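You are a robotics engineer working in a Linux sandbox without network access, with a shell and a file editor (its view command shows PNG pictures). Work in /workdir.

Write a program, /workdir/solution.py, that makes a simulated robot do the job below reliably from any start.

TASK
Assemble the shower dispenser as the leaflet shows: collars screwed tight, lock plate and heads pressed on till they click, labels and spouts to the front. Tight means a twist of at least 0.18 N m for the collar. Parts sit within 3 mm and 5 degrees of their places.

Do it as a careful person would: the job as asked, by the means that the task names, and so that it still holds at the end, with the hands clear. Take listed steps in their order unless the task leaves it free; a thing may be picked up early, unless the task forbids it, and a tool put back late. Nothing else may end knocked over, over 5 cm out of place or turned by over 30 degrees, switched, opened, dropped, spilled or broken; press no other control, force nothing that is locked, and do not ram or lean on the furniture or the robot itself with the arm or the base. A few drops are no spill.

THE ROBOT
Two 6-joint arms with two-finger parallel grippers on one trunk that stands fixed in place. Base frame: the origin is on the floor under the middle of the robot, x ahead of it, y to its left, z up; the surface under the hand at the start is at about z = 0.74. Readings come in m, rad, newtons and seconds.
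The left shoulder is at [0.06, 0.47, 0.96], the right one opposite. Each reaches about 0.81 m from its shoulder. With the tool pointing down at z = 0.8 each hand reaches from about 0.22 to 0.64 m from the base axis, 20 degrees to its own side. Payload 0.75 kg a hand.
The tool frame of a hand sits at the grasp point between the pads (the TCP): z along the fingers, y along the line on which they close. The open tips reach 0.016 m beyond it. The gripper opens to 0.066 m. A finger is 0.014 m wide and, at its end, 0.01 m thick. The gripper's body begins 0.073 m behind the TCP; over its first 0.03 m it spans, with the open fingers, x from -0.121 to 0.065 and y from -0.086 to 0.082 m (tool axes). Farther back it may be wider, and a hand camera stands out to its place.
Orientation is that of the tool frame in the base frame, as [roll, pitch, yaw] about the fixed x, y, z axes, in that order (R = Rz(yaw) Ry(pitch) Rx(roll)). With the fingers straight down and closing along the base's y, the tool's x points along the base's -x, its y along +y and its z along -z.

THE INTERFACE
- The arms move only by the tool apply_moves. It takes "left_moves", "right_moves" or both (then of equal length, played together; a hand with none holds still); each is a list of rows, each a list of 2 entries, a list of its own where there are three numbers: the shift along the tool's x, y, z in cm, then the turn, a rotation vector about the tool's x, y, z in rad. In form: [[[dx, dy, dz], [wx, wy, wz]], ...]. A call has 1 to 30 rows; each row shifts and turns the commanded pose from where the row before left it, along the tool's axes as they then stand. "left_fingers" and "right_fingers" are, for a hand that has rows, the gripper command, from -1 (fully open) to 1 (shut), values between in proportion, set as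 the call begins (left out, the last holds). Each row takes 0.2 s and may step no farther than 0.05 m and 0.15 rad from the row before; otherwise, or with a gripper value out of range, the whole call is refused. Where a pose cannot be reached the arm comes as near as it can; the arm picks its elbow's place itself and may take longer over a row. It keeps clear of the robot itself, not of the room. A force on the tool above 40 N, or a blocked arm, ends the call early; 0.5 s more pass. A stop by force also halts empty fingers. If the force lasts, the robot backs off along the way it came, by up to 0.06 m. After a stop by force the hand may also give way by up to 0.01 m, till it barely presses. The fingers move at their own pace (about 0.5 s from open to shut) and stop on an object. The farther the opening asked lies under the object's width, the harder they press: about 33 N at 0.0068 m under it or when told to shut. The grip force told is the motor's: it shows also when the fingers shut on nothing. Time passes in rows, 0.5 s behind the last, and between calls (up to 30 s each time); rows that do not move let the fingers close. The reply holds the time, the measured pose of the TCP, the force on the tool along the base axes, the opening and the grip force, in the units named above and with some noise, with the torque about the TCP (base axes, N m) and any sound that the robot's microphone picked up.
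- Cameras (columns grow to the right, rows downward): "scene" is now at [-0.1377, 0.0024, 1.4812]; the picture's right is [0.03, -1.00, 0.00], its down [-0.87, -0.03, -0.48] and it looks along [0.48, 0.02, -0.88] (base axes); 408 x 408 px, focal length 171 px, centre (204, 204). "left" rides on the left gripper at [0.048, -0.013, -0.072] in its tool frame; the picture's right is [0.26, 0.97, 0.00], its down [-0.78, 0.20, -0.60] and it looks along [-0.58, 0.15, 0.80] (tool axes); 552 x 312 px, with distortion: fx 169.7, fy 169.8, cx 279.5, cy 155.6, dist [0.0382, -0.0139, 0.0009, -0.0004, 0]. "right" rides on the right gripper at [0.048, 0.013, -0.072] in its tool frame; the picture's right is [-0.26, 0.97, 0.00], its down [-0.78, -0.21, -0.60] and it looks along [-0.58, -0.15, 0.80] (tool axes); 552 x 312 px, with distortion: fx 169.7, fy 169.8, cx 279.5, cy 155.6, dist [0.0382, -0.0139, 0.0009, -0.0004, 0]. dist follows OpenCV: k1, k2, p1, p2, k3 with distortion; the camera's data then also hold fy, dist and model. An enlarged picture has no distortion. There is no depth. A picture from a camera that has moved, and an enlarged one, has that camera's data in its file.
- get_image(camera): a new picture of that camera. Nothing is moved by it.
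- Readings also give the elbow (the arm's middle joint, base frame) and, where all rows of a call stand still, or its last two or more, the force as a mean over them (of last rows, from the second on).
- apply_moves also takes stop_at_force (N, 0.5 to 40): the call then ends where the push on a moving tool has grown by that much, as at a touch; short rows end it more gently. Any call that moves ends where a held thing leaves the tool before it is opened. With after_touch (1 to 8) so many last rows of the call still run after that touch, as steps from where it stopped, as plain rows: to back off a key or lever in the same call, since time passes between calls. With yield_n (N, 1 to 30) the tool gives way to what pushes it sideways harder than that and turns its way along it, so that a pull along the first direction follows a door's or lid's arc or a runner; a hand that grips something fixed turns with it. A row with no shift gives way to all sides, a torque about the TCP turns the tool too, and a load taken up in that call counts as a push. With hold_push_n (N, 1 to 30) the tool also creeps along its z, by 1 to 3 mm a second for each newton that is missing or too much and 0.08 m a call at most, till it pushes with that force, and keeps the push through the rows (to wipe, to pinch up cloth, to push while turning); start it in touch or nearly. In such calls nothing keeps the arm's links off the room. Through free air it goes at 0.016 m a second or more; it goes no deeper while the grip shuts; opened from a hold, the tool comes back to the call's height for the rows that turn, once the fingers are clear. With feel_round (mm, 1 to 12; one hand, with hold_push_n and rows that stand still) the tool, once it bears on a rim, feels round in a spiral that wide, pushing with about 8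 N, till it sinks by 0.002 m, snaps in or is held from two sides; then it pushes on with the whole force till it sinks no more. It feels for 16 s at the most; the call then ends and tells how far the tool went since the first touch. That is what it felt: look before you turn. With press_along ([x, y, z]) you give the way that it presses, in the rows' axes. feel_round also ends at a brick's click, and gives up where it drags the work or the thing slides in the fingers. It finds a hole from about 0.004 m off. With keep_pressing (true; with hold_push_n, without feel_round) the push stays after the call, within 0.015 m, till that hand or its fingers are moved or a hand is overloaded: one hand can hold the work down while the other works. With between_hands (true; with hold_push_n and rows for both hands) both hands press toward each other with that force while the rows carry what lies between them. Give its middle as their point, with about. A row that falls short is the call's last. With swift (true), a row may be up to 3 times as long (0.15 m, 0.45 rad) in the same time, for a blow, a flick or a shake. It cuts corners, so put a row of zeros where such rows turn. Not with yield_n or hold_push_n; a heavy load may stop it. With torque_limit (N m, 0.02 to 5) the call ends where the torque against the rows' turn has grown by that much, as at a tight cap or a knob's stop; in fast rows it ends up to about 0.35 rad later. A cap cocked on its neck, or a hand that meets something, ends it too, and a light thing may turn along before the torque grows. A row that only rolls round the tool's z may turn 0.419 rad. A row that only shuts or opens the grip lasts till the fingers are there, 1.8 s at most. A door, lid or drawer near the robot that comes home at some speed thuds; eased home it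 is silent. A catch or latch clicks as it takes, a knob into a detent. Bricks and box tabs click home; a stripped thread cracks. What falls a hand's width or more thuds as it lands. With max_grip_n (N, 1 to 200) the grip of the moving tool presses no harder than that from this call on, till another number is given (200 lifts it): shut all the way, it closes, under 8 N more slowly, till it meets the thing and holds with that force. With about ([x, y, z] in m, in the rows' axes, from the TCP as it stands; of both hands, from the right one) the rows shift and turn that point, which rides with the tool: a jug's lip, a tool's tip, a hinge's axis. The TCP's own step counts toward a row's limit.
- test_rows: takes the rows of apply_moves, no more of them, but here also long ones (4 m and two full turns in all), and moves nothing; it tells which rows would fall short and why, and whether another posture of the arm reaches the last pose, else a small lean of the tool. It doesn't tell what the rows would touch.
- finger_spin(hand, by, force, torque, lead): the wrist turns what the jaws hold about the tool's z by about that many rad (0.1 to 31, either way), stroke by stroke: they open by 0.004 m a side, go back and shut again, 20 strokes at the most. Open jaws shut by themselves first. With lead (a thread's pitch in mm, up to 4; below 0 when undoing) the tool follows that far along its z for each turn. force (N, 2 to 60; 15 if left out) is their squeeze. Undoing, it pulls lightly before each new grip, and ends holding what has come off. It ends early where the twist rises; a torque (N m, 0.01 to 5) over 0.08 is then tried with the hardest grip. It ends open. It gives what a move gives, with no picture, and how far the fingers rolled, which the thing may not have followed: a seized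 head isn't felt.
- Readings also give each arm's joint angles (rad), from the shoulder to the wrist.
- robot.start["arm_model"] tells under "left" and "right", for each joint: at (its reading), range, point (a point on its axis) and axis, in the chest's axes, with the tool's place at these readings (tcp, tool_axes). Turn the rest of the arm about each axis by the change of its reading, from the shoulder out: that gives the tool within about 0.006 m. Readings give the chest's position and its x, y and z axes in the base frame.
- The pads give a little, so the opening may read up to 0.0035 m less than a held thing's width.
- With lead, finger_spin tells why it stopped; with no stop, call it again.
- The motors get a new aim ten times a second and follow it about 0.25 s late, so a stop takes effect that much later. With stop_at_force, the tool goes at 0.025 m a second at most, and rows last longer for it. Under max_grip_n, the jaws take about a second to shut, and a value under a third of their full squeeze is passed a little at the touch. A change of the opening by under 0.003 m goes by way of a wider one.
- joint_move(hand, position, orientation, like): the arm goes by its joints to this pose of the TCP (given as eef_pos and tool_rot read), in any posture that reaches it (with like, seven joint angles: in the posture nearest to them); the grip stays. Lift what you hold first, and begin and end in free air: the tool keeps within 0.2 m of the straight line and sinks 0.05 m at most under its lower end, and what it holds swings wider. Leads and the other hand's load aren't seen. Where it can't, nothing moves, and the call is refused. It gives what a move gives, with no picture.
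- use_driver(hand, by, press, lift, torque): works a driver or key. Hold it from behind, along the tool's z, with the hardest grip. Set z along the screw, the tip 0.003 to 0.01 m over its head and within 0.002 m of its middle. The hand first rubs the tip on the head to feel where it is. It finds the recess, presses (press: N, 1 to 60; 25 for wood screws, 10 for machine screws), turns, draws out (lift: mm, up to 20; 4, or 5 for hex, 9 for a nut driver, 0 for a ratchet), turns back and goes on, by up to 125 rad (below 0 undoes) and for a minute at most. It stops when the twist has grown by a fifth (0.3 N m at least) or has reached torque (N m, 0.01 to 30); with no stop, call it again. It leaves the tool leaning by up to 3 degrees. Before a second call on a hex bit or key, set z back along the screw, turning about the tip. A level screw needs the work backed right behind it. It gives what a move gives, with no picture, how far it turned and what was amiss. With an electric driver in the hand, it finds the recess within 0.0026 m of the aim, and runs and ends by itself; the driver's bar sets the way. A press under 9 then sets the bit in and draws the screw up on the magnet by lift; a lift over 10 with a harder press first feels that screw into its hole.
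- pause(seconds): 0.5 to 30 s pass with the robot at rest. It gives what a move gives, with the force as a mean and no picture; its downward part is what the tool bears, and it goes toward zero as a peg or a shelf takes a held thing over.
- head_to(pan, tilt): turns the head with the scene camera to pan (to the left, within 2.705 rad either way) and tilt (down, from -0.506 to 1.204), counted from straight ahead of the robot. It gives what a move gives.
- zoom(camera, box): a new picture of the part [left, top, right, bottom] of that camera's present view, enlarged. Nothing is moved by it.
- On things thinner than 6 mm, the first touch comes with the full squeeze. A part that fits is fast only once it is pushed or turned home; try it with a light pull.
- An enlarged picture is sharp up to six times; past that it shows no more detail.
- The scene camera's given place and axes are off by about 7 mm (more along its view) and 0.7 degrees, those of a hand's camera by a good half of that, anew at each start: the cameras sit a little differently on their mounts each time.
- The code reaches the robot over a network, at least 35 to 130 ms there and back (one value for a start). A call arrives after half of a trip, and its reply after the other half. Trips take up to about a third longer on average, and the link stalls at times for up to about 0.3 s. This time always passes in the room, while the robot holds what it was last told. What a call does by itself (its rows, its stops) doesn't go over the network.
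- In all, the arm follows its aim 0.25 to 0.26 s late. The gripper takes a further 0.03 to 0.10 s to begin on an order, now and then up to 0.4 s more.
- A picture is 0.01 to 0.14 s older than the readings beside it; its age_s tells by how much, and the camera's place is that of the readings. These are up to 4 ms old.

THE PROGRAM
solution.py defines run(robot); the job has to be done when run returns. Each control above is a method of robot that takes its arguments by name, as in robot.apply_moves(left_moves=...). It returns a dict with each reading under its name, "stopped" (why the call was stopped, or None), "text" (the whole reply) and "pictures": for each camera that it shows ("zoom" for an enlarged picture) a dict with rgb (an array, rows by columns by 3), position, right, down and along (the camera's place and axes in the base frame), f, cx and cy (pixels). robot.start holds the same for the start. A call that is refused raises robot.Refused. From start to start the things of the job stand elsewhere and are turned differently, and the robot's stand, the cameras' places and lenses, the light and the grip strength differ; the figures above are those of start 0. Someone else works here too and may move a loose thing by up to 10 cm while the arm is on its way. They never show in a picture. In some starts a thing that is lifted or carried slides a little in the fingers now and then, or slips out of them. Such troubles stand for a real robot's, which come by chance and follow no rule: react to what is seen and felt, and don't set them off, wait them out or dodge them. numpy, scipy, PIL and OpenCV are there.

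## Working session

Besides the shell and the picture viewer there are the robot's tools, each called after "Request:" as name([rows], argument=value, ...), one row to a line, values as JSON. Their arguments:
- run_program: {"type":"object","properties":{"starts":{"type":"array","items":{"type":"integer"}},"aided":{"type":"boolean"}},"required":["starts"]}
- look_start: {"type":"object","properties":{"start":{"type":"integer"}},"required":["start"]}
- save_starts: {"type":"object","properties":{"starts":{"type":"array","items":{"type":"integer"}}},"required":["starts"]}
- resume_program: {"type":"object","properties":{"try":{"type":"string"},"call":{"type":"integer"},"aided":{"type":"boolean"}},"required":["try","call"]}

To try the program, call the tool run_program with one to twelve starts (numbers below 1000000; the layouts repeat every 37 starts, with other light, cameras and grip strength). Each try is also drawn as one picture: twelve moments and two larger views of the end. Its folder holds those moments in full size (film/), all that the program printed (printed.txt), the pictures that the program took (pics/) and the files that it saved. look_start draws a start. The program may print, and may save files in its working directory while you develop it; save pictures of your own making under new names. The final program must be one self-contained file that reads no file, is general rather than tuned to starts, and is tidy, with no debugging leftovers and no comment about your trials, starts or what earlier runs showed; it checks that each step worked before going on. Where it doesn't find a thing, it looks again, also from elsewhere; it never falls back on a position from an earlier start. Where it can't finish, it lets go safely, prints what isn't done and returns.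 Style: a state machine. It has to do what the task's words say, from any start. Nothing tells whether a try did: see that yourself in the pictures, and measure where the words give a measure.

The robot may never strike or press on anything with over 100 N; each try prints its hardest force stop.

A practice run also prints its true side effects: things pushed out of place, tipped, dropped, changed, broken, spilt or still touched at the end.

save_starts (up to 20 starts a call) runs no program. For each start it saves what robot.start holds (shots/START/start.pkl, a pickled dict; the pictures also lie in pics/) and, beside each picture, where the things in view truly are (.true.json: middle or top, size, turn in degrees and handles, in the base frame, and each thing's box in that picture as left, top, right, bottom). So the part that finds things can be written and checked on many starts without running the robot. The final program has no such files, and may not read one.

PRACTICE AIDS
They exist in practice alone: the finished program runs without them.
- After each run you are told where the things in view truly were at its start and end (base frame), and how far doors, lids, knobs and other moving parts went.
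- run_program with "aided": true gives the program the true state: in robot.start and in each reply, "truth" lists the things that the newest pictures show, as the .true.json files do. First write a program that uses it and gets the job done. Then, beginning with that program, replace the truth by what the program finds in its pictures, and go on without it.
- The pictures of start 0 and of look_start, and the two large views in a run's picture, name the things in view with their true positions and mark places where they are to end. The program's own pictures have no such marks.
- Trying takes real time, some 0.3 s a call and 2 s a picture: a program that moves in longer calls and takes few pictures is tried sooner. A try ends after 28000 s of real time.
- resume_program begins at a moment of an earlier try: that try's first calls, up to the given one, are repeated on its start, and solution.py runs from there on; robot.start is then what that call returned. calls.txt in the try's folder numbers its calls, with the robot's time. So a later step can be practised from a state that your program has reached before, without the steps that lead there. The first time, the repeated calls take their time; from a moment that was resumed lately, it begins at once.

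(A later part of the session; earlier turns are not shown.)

View /workdir/v/a.png

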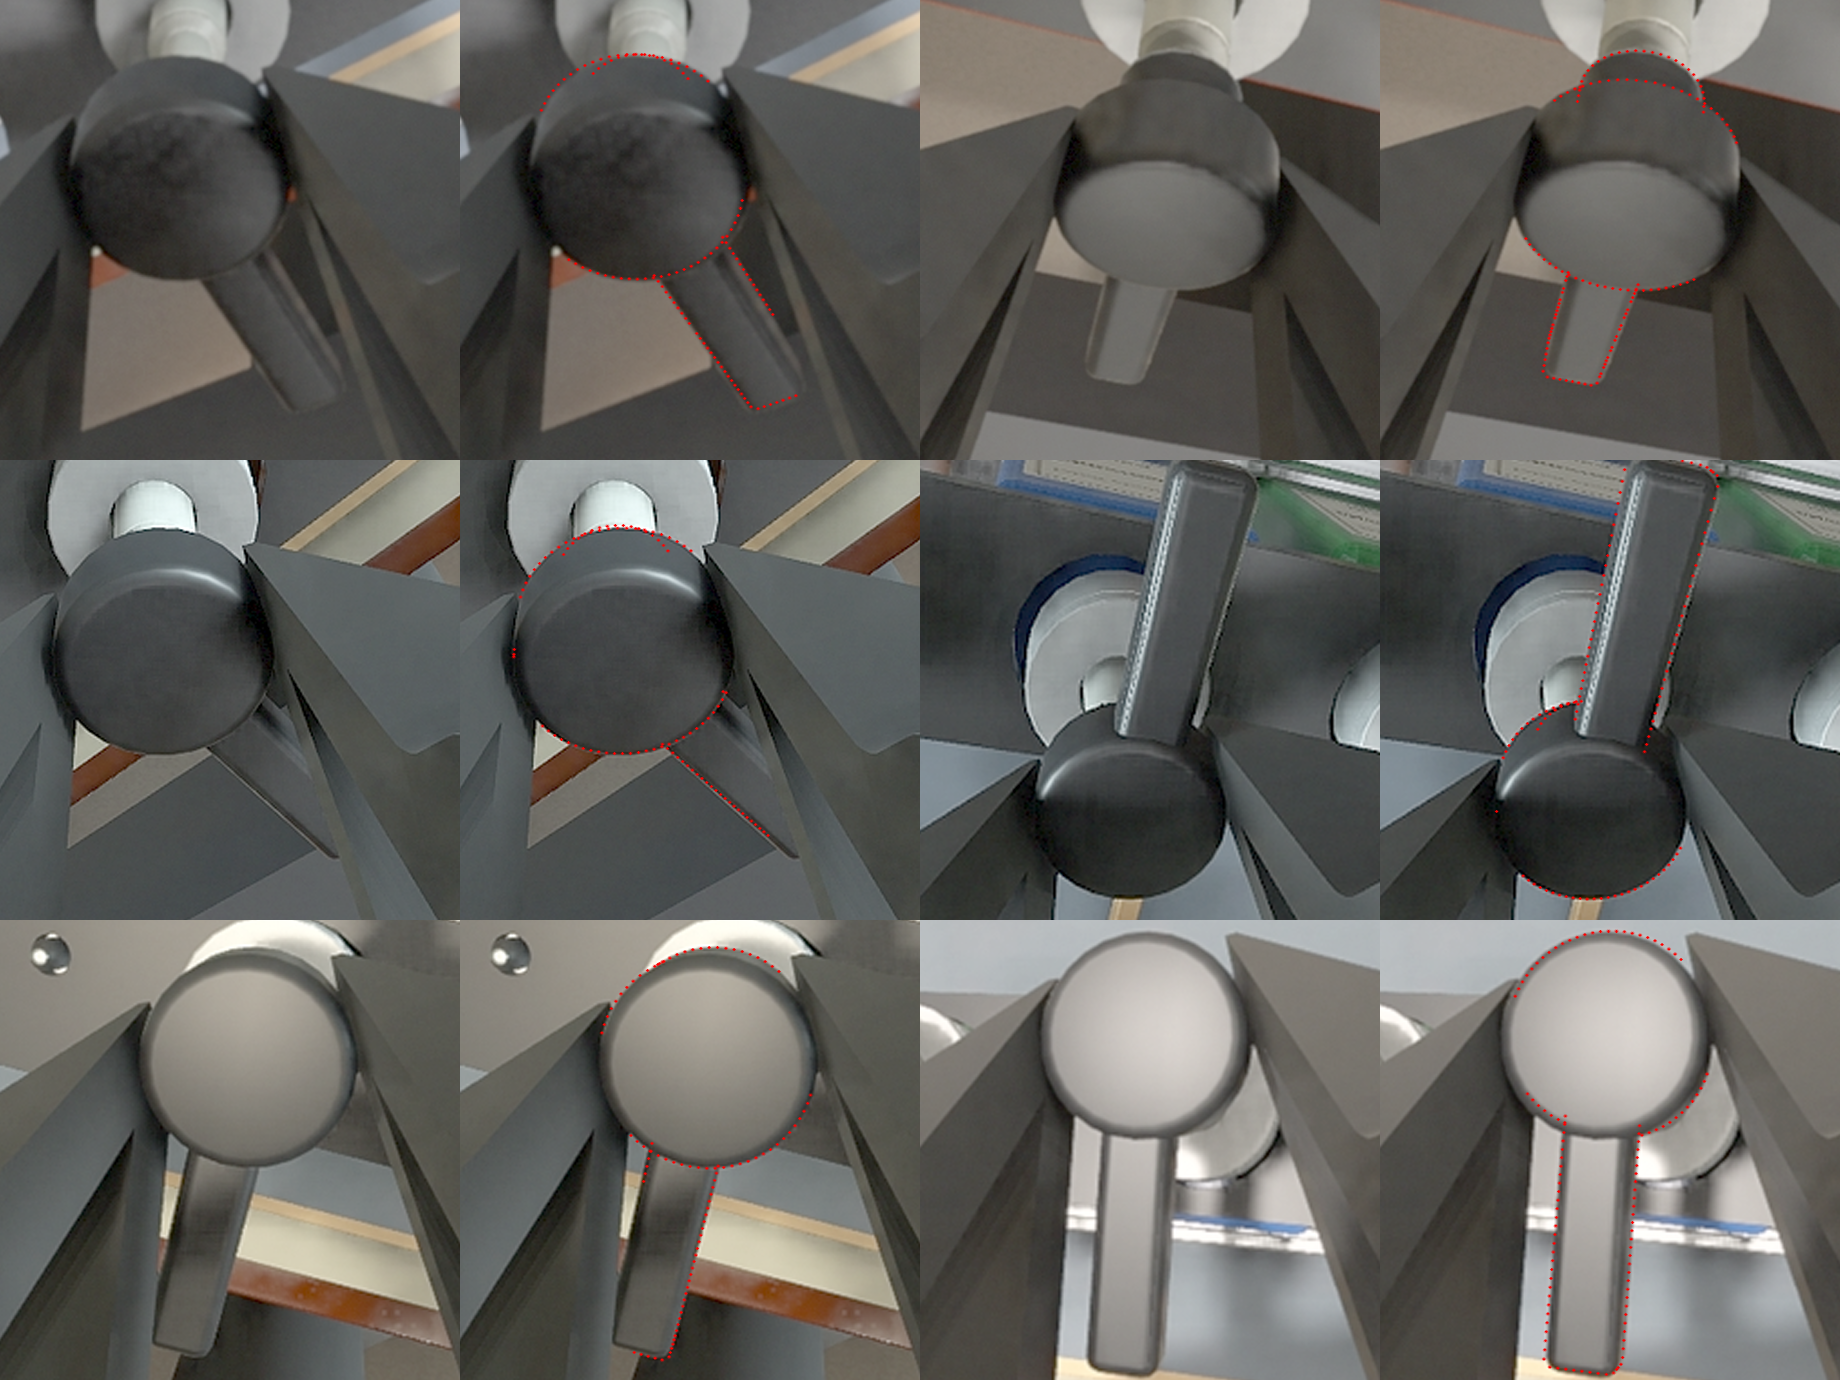

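```bash
cd /workdir && ls src && wc -l src/*.py && cat src/b_view.py
```

```text
a_geom.py
b_view.py
c_arm.py
d_arm.py
e_models.py
f_things.py
g_world.py
h_plan.py
i_skills.py
j_job.py
   242 src/a_geom.py
   253 src/b_view.py
    46 src/c_arm.py
   222 src/d_arm.py
   121 src/e_models.py
   309 src/f_things.py
   314 src/g_world.py
   357 src/h_plan.py
   360 src/i_skills.py
   224 src/j_job.py
  2448 total
# ---------------------------------------------------------------- pictures, and the fitting of bodies to them


def sample(image, uv):
    flat = np.asarray(uv, np.float32).reshape(-1, 2)
    padded = np.zeros((len(flat) // 1024 + 1, 1024, 2), np.float32)
    padded.reshape(-1, 2)[:len(flat)] = flat
    out = cv2.remap(image, padded, None, cv2.INTER_LINEAR, borderMode=cv2.BORDER_REPLICATE)
    return out.reshape(-1, *image.shape[2:])[:len(flat)].reshape(*np.shape(uv)[:-1], *image.shape[2:])


def grain(image, faint):
    """The direction of the edges at each pixel as a doubled angle, about of unit length where they are clear."""
    gx, gy = (np.atleast_3d(cv2.Sobel(image, cv2.CV_32F, i, 1 - i, scale=1 / 8)) for i in (1, 0))
    xx, xy, yy = (gx * gx).sum(2), (gx * gy).sum(2), (gy * gy).sum(2)
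    return np.dstack([xx - yy, 2 * xy]) / (xx + yy + faint ** 2)[..., None]


def doubled(direction):
    """The doubled angle of the normal to a direction in the picture."""
    x, y = direction[..., 0], direction[..., 1]
    return np.stack([y * y - x * x, -2 * x * y], -1) / (x * x + y * y + 1e-12)[..., None]


def ranges(bodies, eye, rays):
    """How far each ray from an eye goes till it meets one of the bodies."""
    far = np.full(len(rays), 9.0)
    for body in bodies:
        pose = body.pose
        far = np.minimum(far, body.shape.ranges((eye - pose[:3, 3]) @ pose[:3, :3], rays @ pose[:3, :3], body.blur))
    return far


class View:
    """One picture with its lens; the camera is a body whose axes are right, down and along."""

    def __init__(self, picture, camera):
        self.camera = camera
        self.rgb = np.ascontiguousarray(picture['rgb'], np.uint8)
        self.size = vec(*self.rgb.shape[1::-1])
        self.f = vec(picture['f'], picture.get('fy', picture['f']))
        self.c = vec(picture['cx'], picture['cy']) - 0.5
        self.dist = vec(*picture.get('dist', np.zeros(5)))
        axes = np.array([picture['right'], picture['down'], picture['along']], float).T
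        self.told = frame(turn(rotvec(axes)), picture['position'])
        self.smooth = cv2.GaussianBlur(self.rgb.astype(np.float32), (0, 0), 0.7)
        self.maps = {}

    def pixels(self, Q):
        """Where points, given in the camera's axes, show."""
        depth = np.maximum(Q[..., 2], 1e-3)
        x, y = Q[..., 0] / depth, Q[..., 1] / depth
        if self.dist.any():
            k1, k2, p1, p2, k3 = self.dist.tolist()
            r2 = np.minimum(x * x + y * y, 4.0)
            k = 1 + r2 * (k1 + r2 * (k2 + r2 * k3))
            x, y = x * k + 2 * p1 * x * y + p2 * (r2 + 2 * x * x), y * k + p1 * (r2 + 2 * y * y) + 2 * p2 * x * y
        (fx, fy), (cx, cy) = self.f.tolist(), self.c.tolist()
        return np.stack([x * fx + cx, y * fy + cy], -1)

    def project(self, P):
        return self.pixels(carry(inv(self.camera.pose), P))

    def rays(self, uv):
        K = np.array([[self.f[0], 0, self.c[0]], [0, self.f[1], self.c[1]], [0, 0, 1]])
        q = cv2.undistortPoints(np.asarray(uv, float).reshape(-1, 1, 2), K, self.dist).reshape(-1, 2)
        return unit(np.c_[q, np.ones(len(q))]) @ self.camera.pose[:3, :3].T

    def holds(self, uv, border=3):
        half = (self.size - 1) / 2
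        return (np.abs(uv[..., 0] - half[0]) < half[0] - border) & (np.abs(uv[..., 1] - half[1]) < half[1] - border)

    def sees(self, P, bodies):
        """Which points of the world lie in the picture and behind none of the bodies."""
        Q = carry(inv(self.camera.pose), P)
        seen = self.holds(self.pixels(Q)) & (length(Q[:, :2]) < 1.9 * Q[:, 2])
        eye = self.camera.pose[:3, 3]
        seen[seen] = length(P[seen] - eye) < ranges(bodies, eye, unit(P[seen] - eye))
        return seen

    def edges(self, blur):
        if 'edges' not in self.maps:
            self.maps['edges'] = grain(np.log(self.smooth + 25), 0.05)
        if blur not in self.maps:
            self.maps[blur] = cv2.GaussianBlur(self.maps['edges'], (0, 0), blur) * max(1.0, blur / 1.5)
        return self.maps[blur]

    def find_edges(self, uv, normal, lighter, reach):
        """Looks along each normal for the likeliest edge: how far off it is (px) and how clear (0 to 1). One that
        gets lighter to the wrong side is rather a gleam's."""
        n = int(np.ceil(reach.max())) + 2
        steps = np.arange(-n, n + 1.0)
        line = uv[:, None] + steps[:, None] * normal[:, None]
        along = 1.5 * np.c_[normal[:, 1], -normal[:, 0]][:, None]
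        profile = sum(sample(self.smooth, line + k * along) for k in (-1, 0, 1)) / 3
        rise = (profile[:, 2:] - profile[:, :-2]) / 2
        slope = length(rise)
        left, mid, right = slope[:, :-2], slope[:, 1:-1], slope[:, 2:]
        place = steps[2:-2] + np.clip((left - right) / (2 * np.minimum(left - 2 * mid + right, -1e-9)), -0.5, 0.5)
        contrast = length(rise[:, 1:-1] / (profile[:, 2:-2] + 25))
        clear = contrast ** 2 / (contrast ** 2 + 0.04 ** 2)
        clear *= np.where(lighter[:, None] * rise[:, 1:-1].sum(2) < 0, WRONG, 1)
        merit = ((mid >= left) & (mid > right)) * clear * contrast ** 0.3 * np.exp(-(place / reach[:, None]) ** 2)
        best = np.arange(len(uv)), merit.argmax(1)
        return place[best], clear[best] * (merit[best] > 0)


class Trace:
    """The edge samples of some bodies that one view shows, a few pixels apart."""

    def __init__(self, view, bodies, blockers, apart=4):
        self.view, self.bodies = view, bodies
        eye = view.camera.pose[:3, 3]
        self.index = [slice(None)] * len(bodies)
        P, T, facing, lighter, owner, edge = self.points()
        number = np.concatenate([np.arange(len(body.shape.table)) for body in bodies])
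        keep = np.flatnonzero(facing & (np.abs(dot(unit(P - eye), T)) < 0.985) & view.sees(P, []))
        cell = (view.project(P[keep]) // apart) @ vec(1, 1000)
        keep = keep[np.unique(edge[keep] * 1e6 + cell, return_index=True)[1]]
        keep = np.sort(keep[view.sees(P[keep], blockers)])
        self.index = [number[keep[owner[keep] == k]] for k in range(len(bodies))]
        self.owner, self.edge = owner[keep], np.unique(edge[keep], return_inverse=True)[1]
        self.lighter, self.count = lighter[keep], len(keep)

    def points(self):
        parts = []
        for k, (body, index) in enumerate(zip(self.bodies, self.index)):
            pose = body.pose
            P, T, *sides = body.shape.outline(carry(inv(pose), self.view.camera.pose[:3, 3]), index)
            edge = body.shape.table[index, -1] + 1000 * k
            parts.append((carry(pose, P), T @ pose[:3, :3].T, *sides, np.full(len(P), k), edge))
        return [np.concatenate(column) for column in zip(*parts)]

    def project(self):
        """Sets the samples' places, their normals in the picture, and how they move along those."""
        self.P, T = self.points()[:2]
        self.uv = self.view.project(self.P)
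        slopes = np.stack([self.view.project(self.P + 1e-5 * axis) - self.uv for axis in (X, Y, Z)], -1) / 1e-5
        along = unit(np.einsum('nij,nj->ni', slopes, T))
        self.normal = np.c_[-along[:, 1], along[:, 0]]
        self.pull = np.einsum('ni,nij->nj', self.normal, slopes)

    def sense(self, mover):
        """For each sample: 1 if it moves with a body, -1 if the camera does, 0 if both or neither do."""
        return vec(*[body.rides(mover) for body in self.bodies])[self.owner] - self.view.camera.rides(mover)

    def jacobian(self, mover):
        R = mover.base[:3, :3]
        arms = self.P - mover.pose[:3, 3]
        return self.sense(mover)[:, None] * np.c_[self.pull @ R, np.cross(arms, self.pull) @ R]


def trace_all(views, bodies, blockers, apart=4):
    traces = [Trace(view, bodies, blockers, apart) for view in views]
    return [trace for trace in traces if trace.count]


def fit(views, bodies, blockers, priors, reaches=(2.0, 1.4, 1.0, 0.7, 0.5, 0.4, 0.4)):
    """Moves the bodies named in priors (body: (pose, covariance)) till the edges of all bodies lie on those of
    the pictures, which are sought within each of the reaches (mm) in turn. Gives the covariance of each."""
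    weight = block_diag(*[np.linalg.inv(covariance) for _, covariance in priors.values()])
    for k, reach in enumerate(reaches):
        if k % 4 == 0:
            traces = trace_all(views, bodies, blockers)
        A = weight.copy()
        b = weight @ np.concatenate([offset(body.local, pose) for body, (pose, _) in priors.items()])
        for trace in traces:
            trace.project()
            scale = length(trace.pull) * MM
            window = np.clip(reach * (scale + 1.5), 1.3, 9)
            off, clear = trace.view.find_edges(trace.uv, trace.normal, trace.lighter, window)
            w = clear / (1 + (2 * off / window) ** 2) ** 2
            w /= 0.4 ** 2 + np.bincount(trace.edge, w)[trace.edge] * (0.2 ** 2 + (0.15 * scale) ** 2)
            J = np.hstack([trace.jacobian(body) for body in priors])
            A += J.T @ (J * w[:, None])
            b += J.T @ (w * off)
        for body, step in zip(priors, np.linalg.solve(A, b).reshape(-1, 6)):
            body.local = nudged(body.local, step)
    covariance = np.linalg.inv(A)
    return {body: covariance[6 * k:6 * k + 6, 6 * k:6 * k + 6] for k, body in enumerate(priors)}


def support(views, bodies, blockers, evenly=False):
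    """The share of the bodies' visible edges that the pictures bear out, and the number of samples seen. Taken evenly,
    it is low unless edges of all directions are borne out, so that a mere stripe does not pass for a part."""
    marks, ways = [np.zeros(0)], [np.zeros((0, 2))]
    for trace in trace_all(views, bodies, blockers):
        trace.project()
        near = 0.8 + 0.25 * length(trace.pull) * MM
        off, clear = trace.view.find_edges(trace.uv, trace.normal, trace.lighter, 2 * near)
        ways.append(doubled(trace.normal[:, ::-1] * (1, -1)))
        along = dot(unit(sample(trace.view.edges(0.7), trace.uv + off[:, None] * trace.normal)), ways[-1])
        marks.append(np.sqrt(clear) * np.exp(-(off / near) ** 4) * (along > 0.6))
    marks, angles = np.concatenate(marks), np.arange(8) * np.pi / 4
    share = marks.sum() / (len(marks) + 5)
    if evenly:
        weights = np.maximum(np.vstack(ways) @ [np.cos(angles), np.sin(angles)] + 0.3, 0)
        share = min(share, 1.25 * np.min((marks @ weights + 3 * share) / (weights.sum(0) + 3)))
    return share, len(marks)


def scan(view, group, poses, blur):
    """How well the edges of a group of bodies agree at the best of many poses of the first (of nearly one turn),
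    and that pose."""
    usual = poses[len(poses) // 2]
    bodies = [Body(body.shape, usual @ inv(group[0].pose) @ body.pose) for body in group]
    P, T = Trace(view, bodies, bodies, 6).points()[:2]
    ways = doubled(view.project(P + MM * T) - view.project(P))
    uv = view.pixels(carry((inv(view.camera.pose) @ poses @ inv(usual)).astype(np.float32), P.astype(np.float32)))
    merit = np.einsum('nmi,mi,nm->n', sample(view.edges(blur), uv), ways, view.holds(uv)) / (len(P) + 10)
    return merit.max(), poses[merit.argmax()]


def climb(merit, trials, vary, keep, children):
    """Keeps the best trials and lets each give way to the best of its children."""
    parents = trials[np.argsort(-merit(trials))[:keep]]
    brood = vary(np.repeat(parents, children, 0))
    brood[::children] = parents
    best = merit(brood).reshape(len(parents), children).argmax(1)
    return brood[np.arange(len(parents)) * children + best]


def seek(views, bodies, blockers, mover, covariance):
    """Tries many poses of one body within a covariance, and leaves it at the one whose edges agree best."""
    traces = trace_all(views, bodies, blockers, 7)
    for trace in traces:
        trace.project()
    J = np.vstack([np.zeros((1, 6))] + [trace.jacobian(mover) for trace in traces])
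    moved = np.count_nonzero(J.any(1))
    if moved < 8:
        return
    H, weight = J.T @ J / moved, np.linalg.inv(covariance)
    start, base, back = mover.local, mover.base, inv(mover.pose)

    def merit(steps):
        move = base @ nudged(start, steps) @ back
        total = -0.006 * np.sum(steps @ weight * steps, 1)
        for trace in traces:
            view, pick = trace.view, np.flatnonzero(trace.sense(mover))[::moved // 250 + 1]
            to_camera = inv(view.camera.pose) @ (inv(move) if view.camera.rides(mover) else move)
            uv = view.pixels(carry(to_camera.astype(np.float32), trace.P[pick].astype(np.float32)))
            ways = doubled(trace.normal[pick, ::-1] * (1, -1))
            total += np.einsum('nmi,mi->n', sample(view.edges(blur), uv), ways) * (moved // 250 + 1) / moved
        return total

    wide = np.sqrt(np.trace(H @ covariance))
    steps = np.vstack([np.zeros(6), scatter(1.5 * covariance, int(np.clip(20 * wide ** 2, 60, 3000)))])
    for pixels, keep in ((6, 40), (4, 24), (3, 16), (2, 10), (1.4, 6), (1, 4), (0.7, 2)):
        if pixels < 1.2 * max(wide, 1):
            blur = float(np.clip(round(0.7 * pixels), 1, 4))
            near = np.linalg.inv(4 * weight + H * 6 / pixels ** 2)
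            steps = climb(merit, steps, lambda s: s + scatter(near, len(s)), keep, 30)
    mover.local = nudged(start, steps[merit(steps).argmax()])
```

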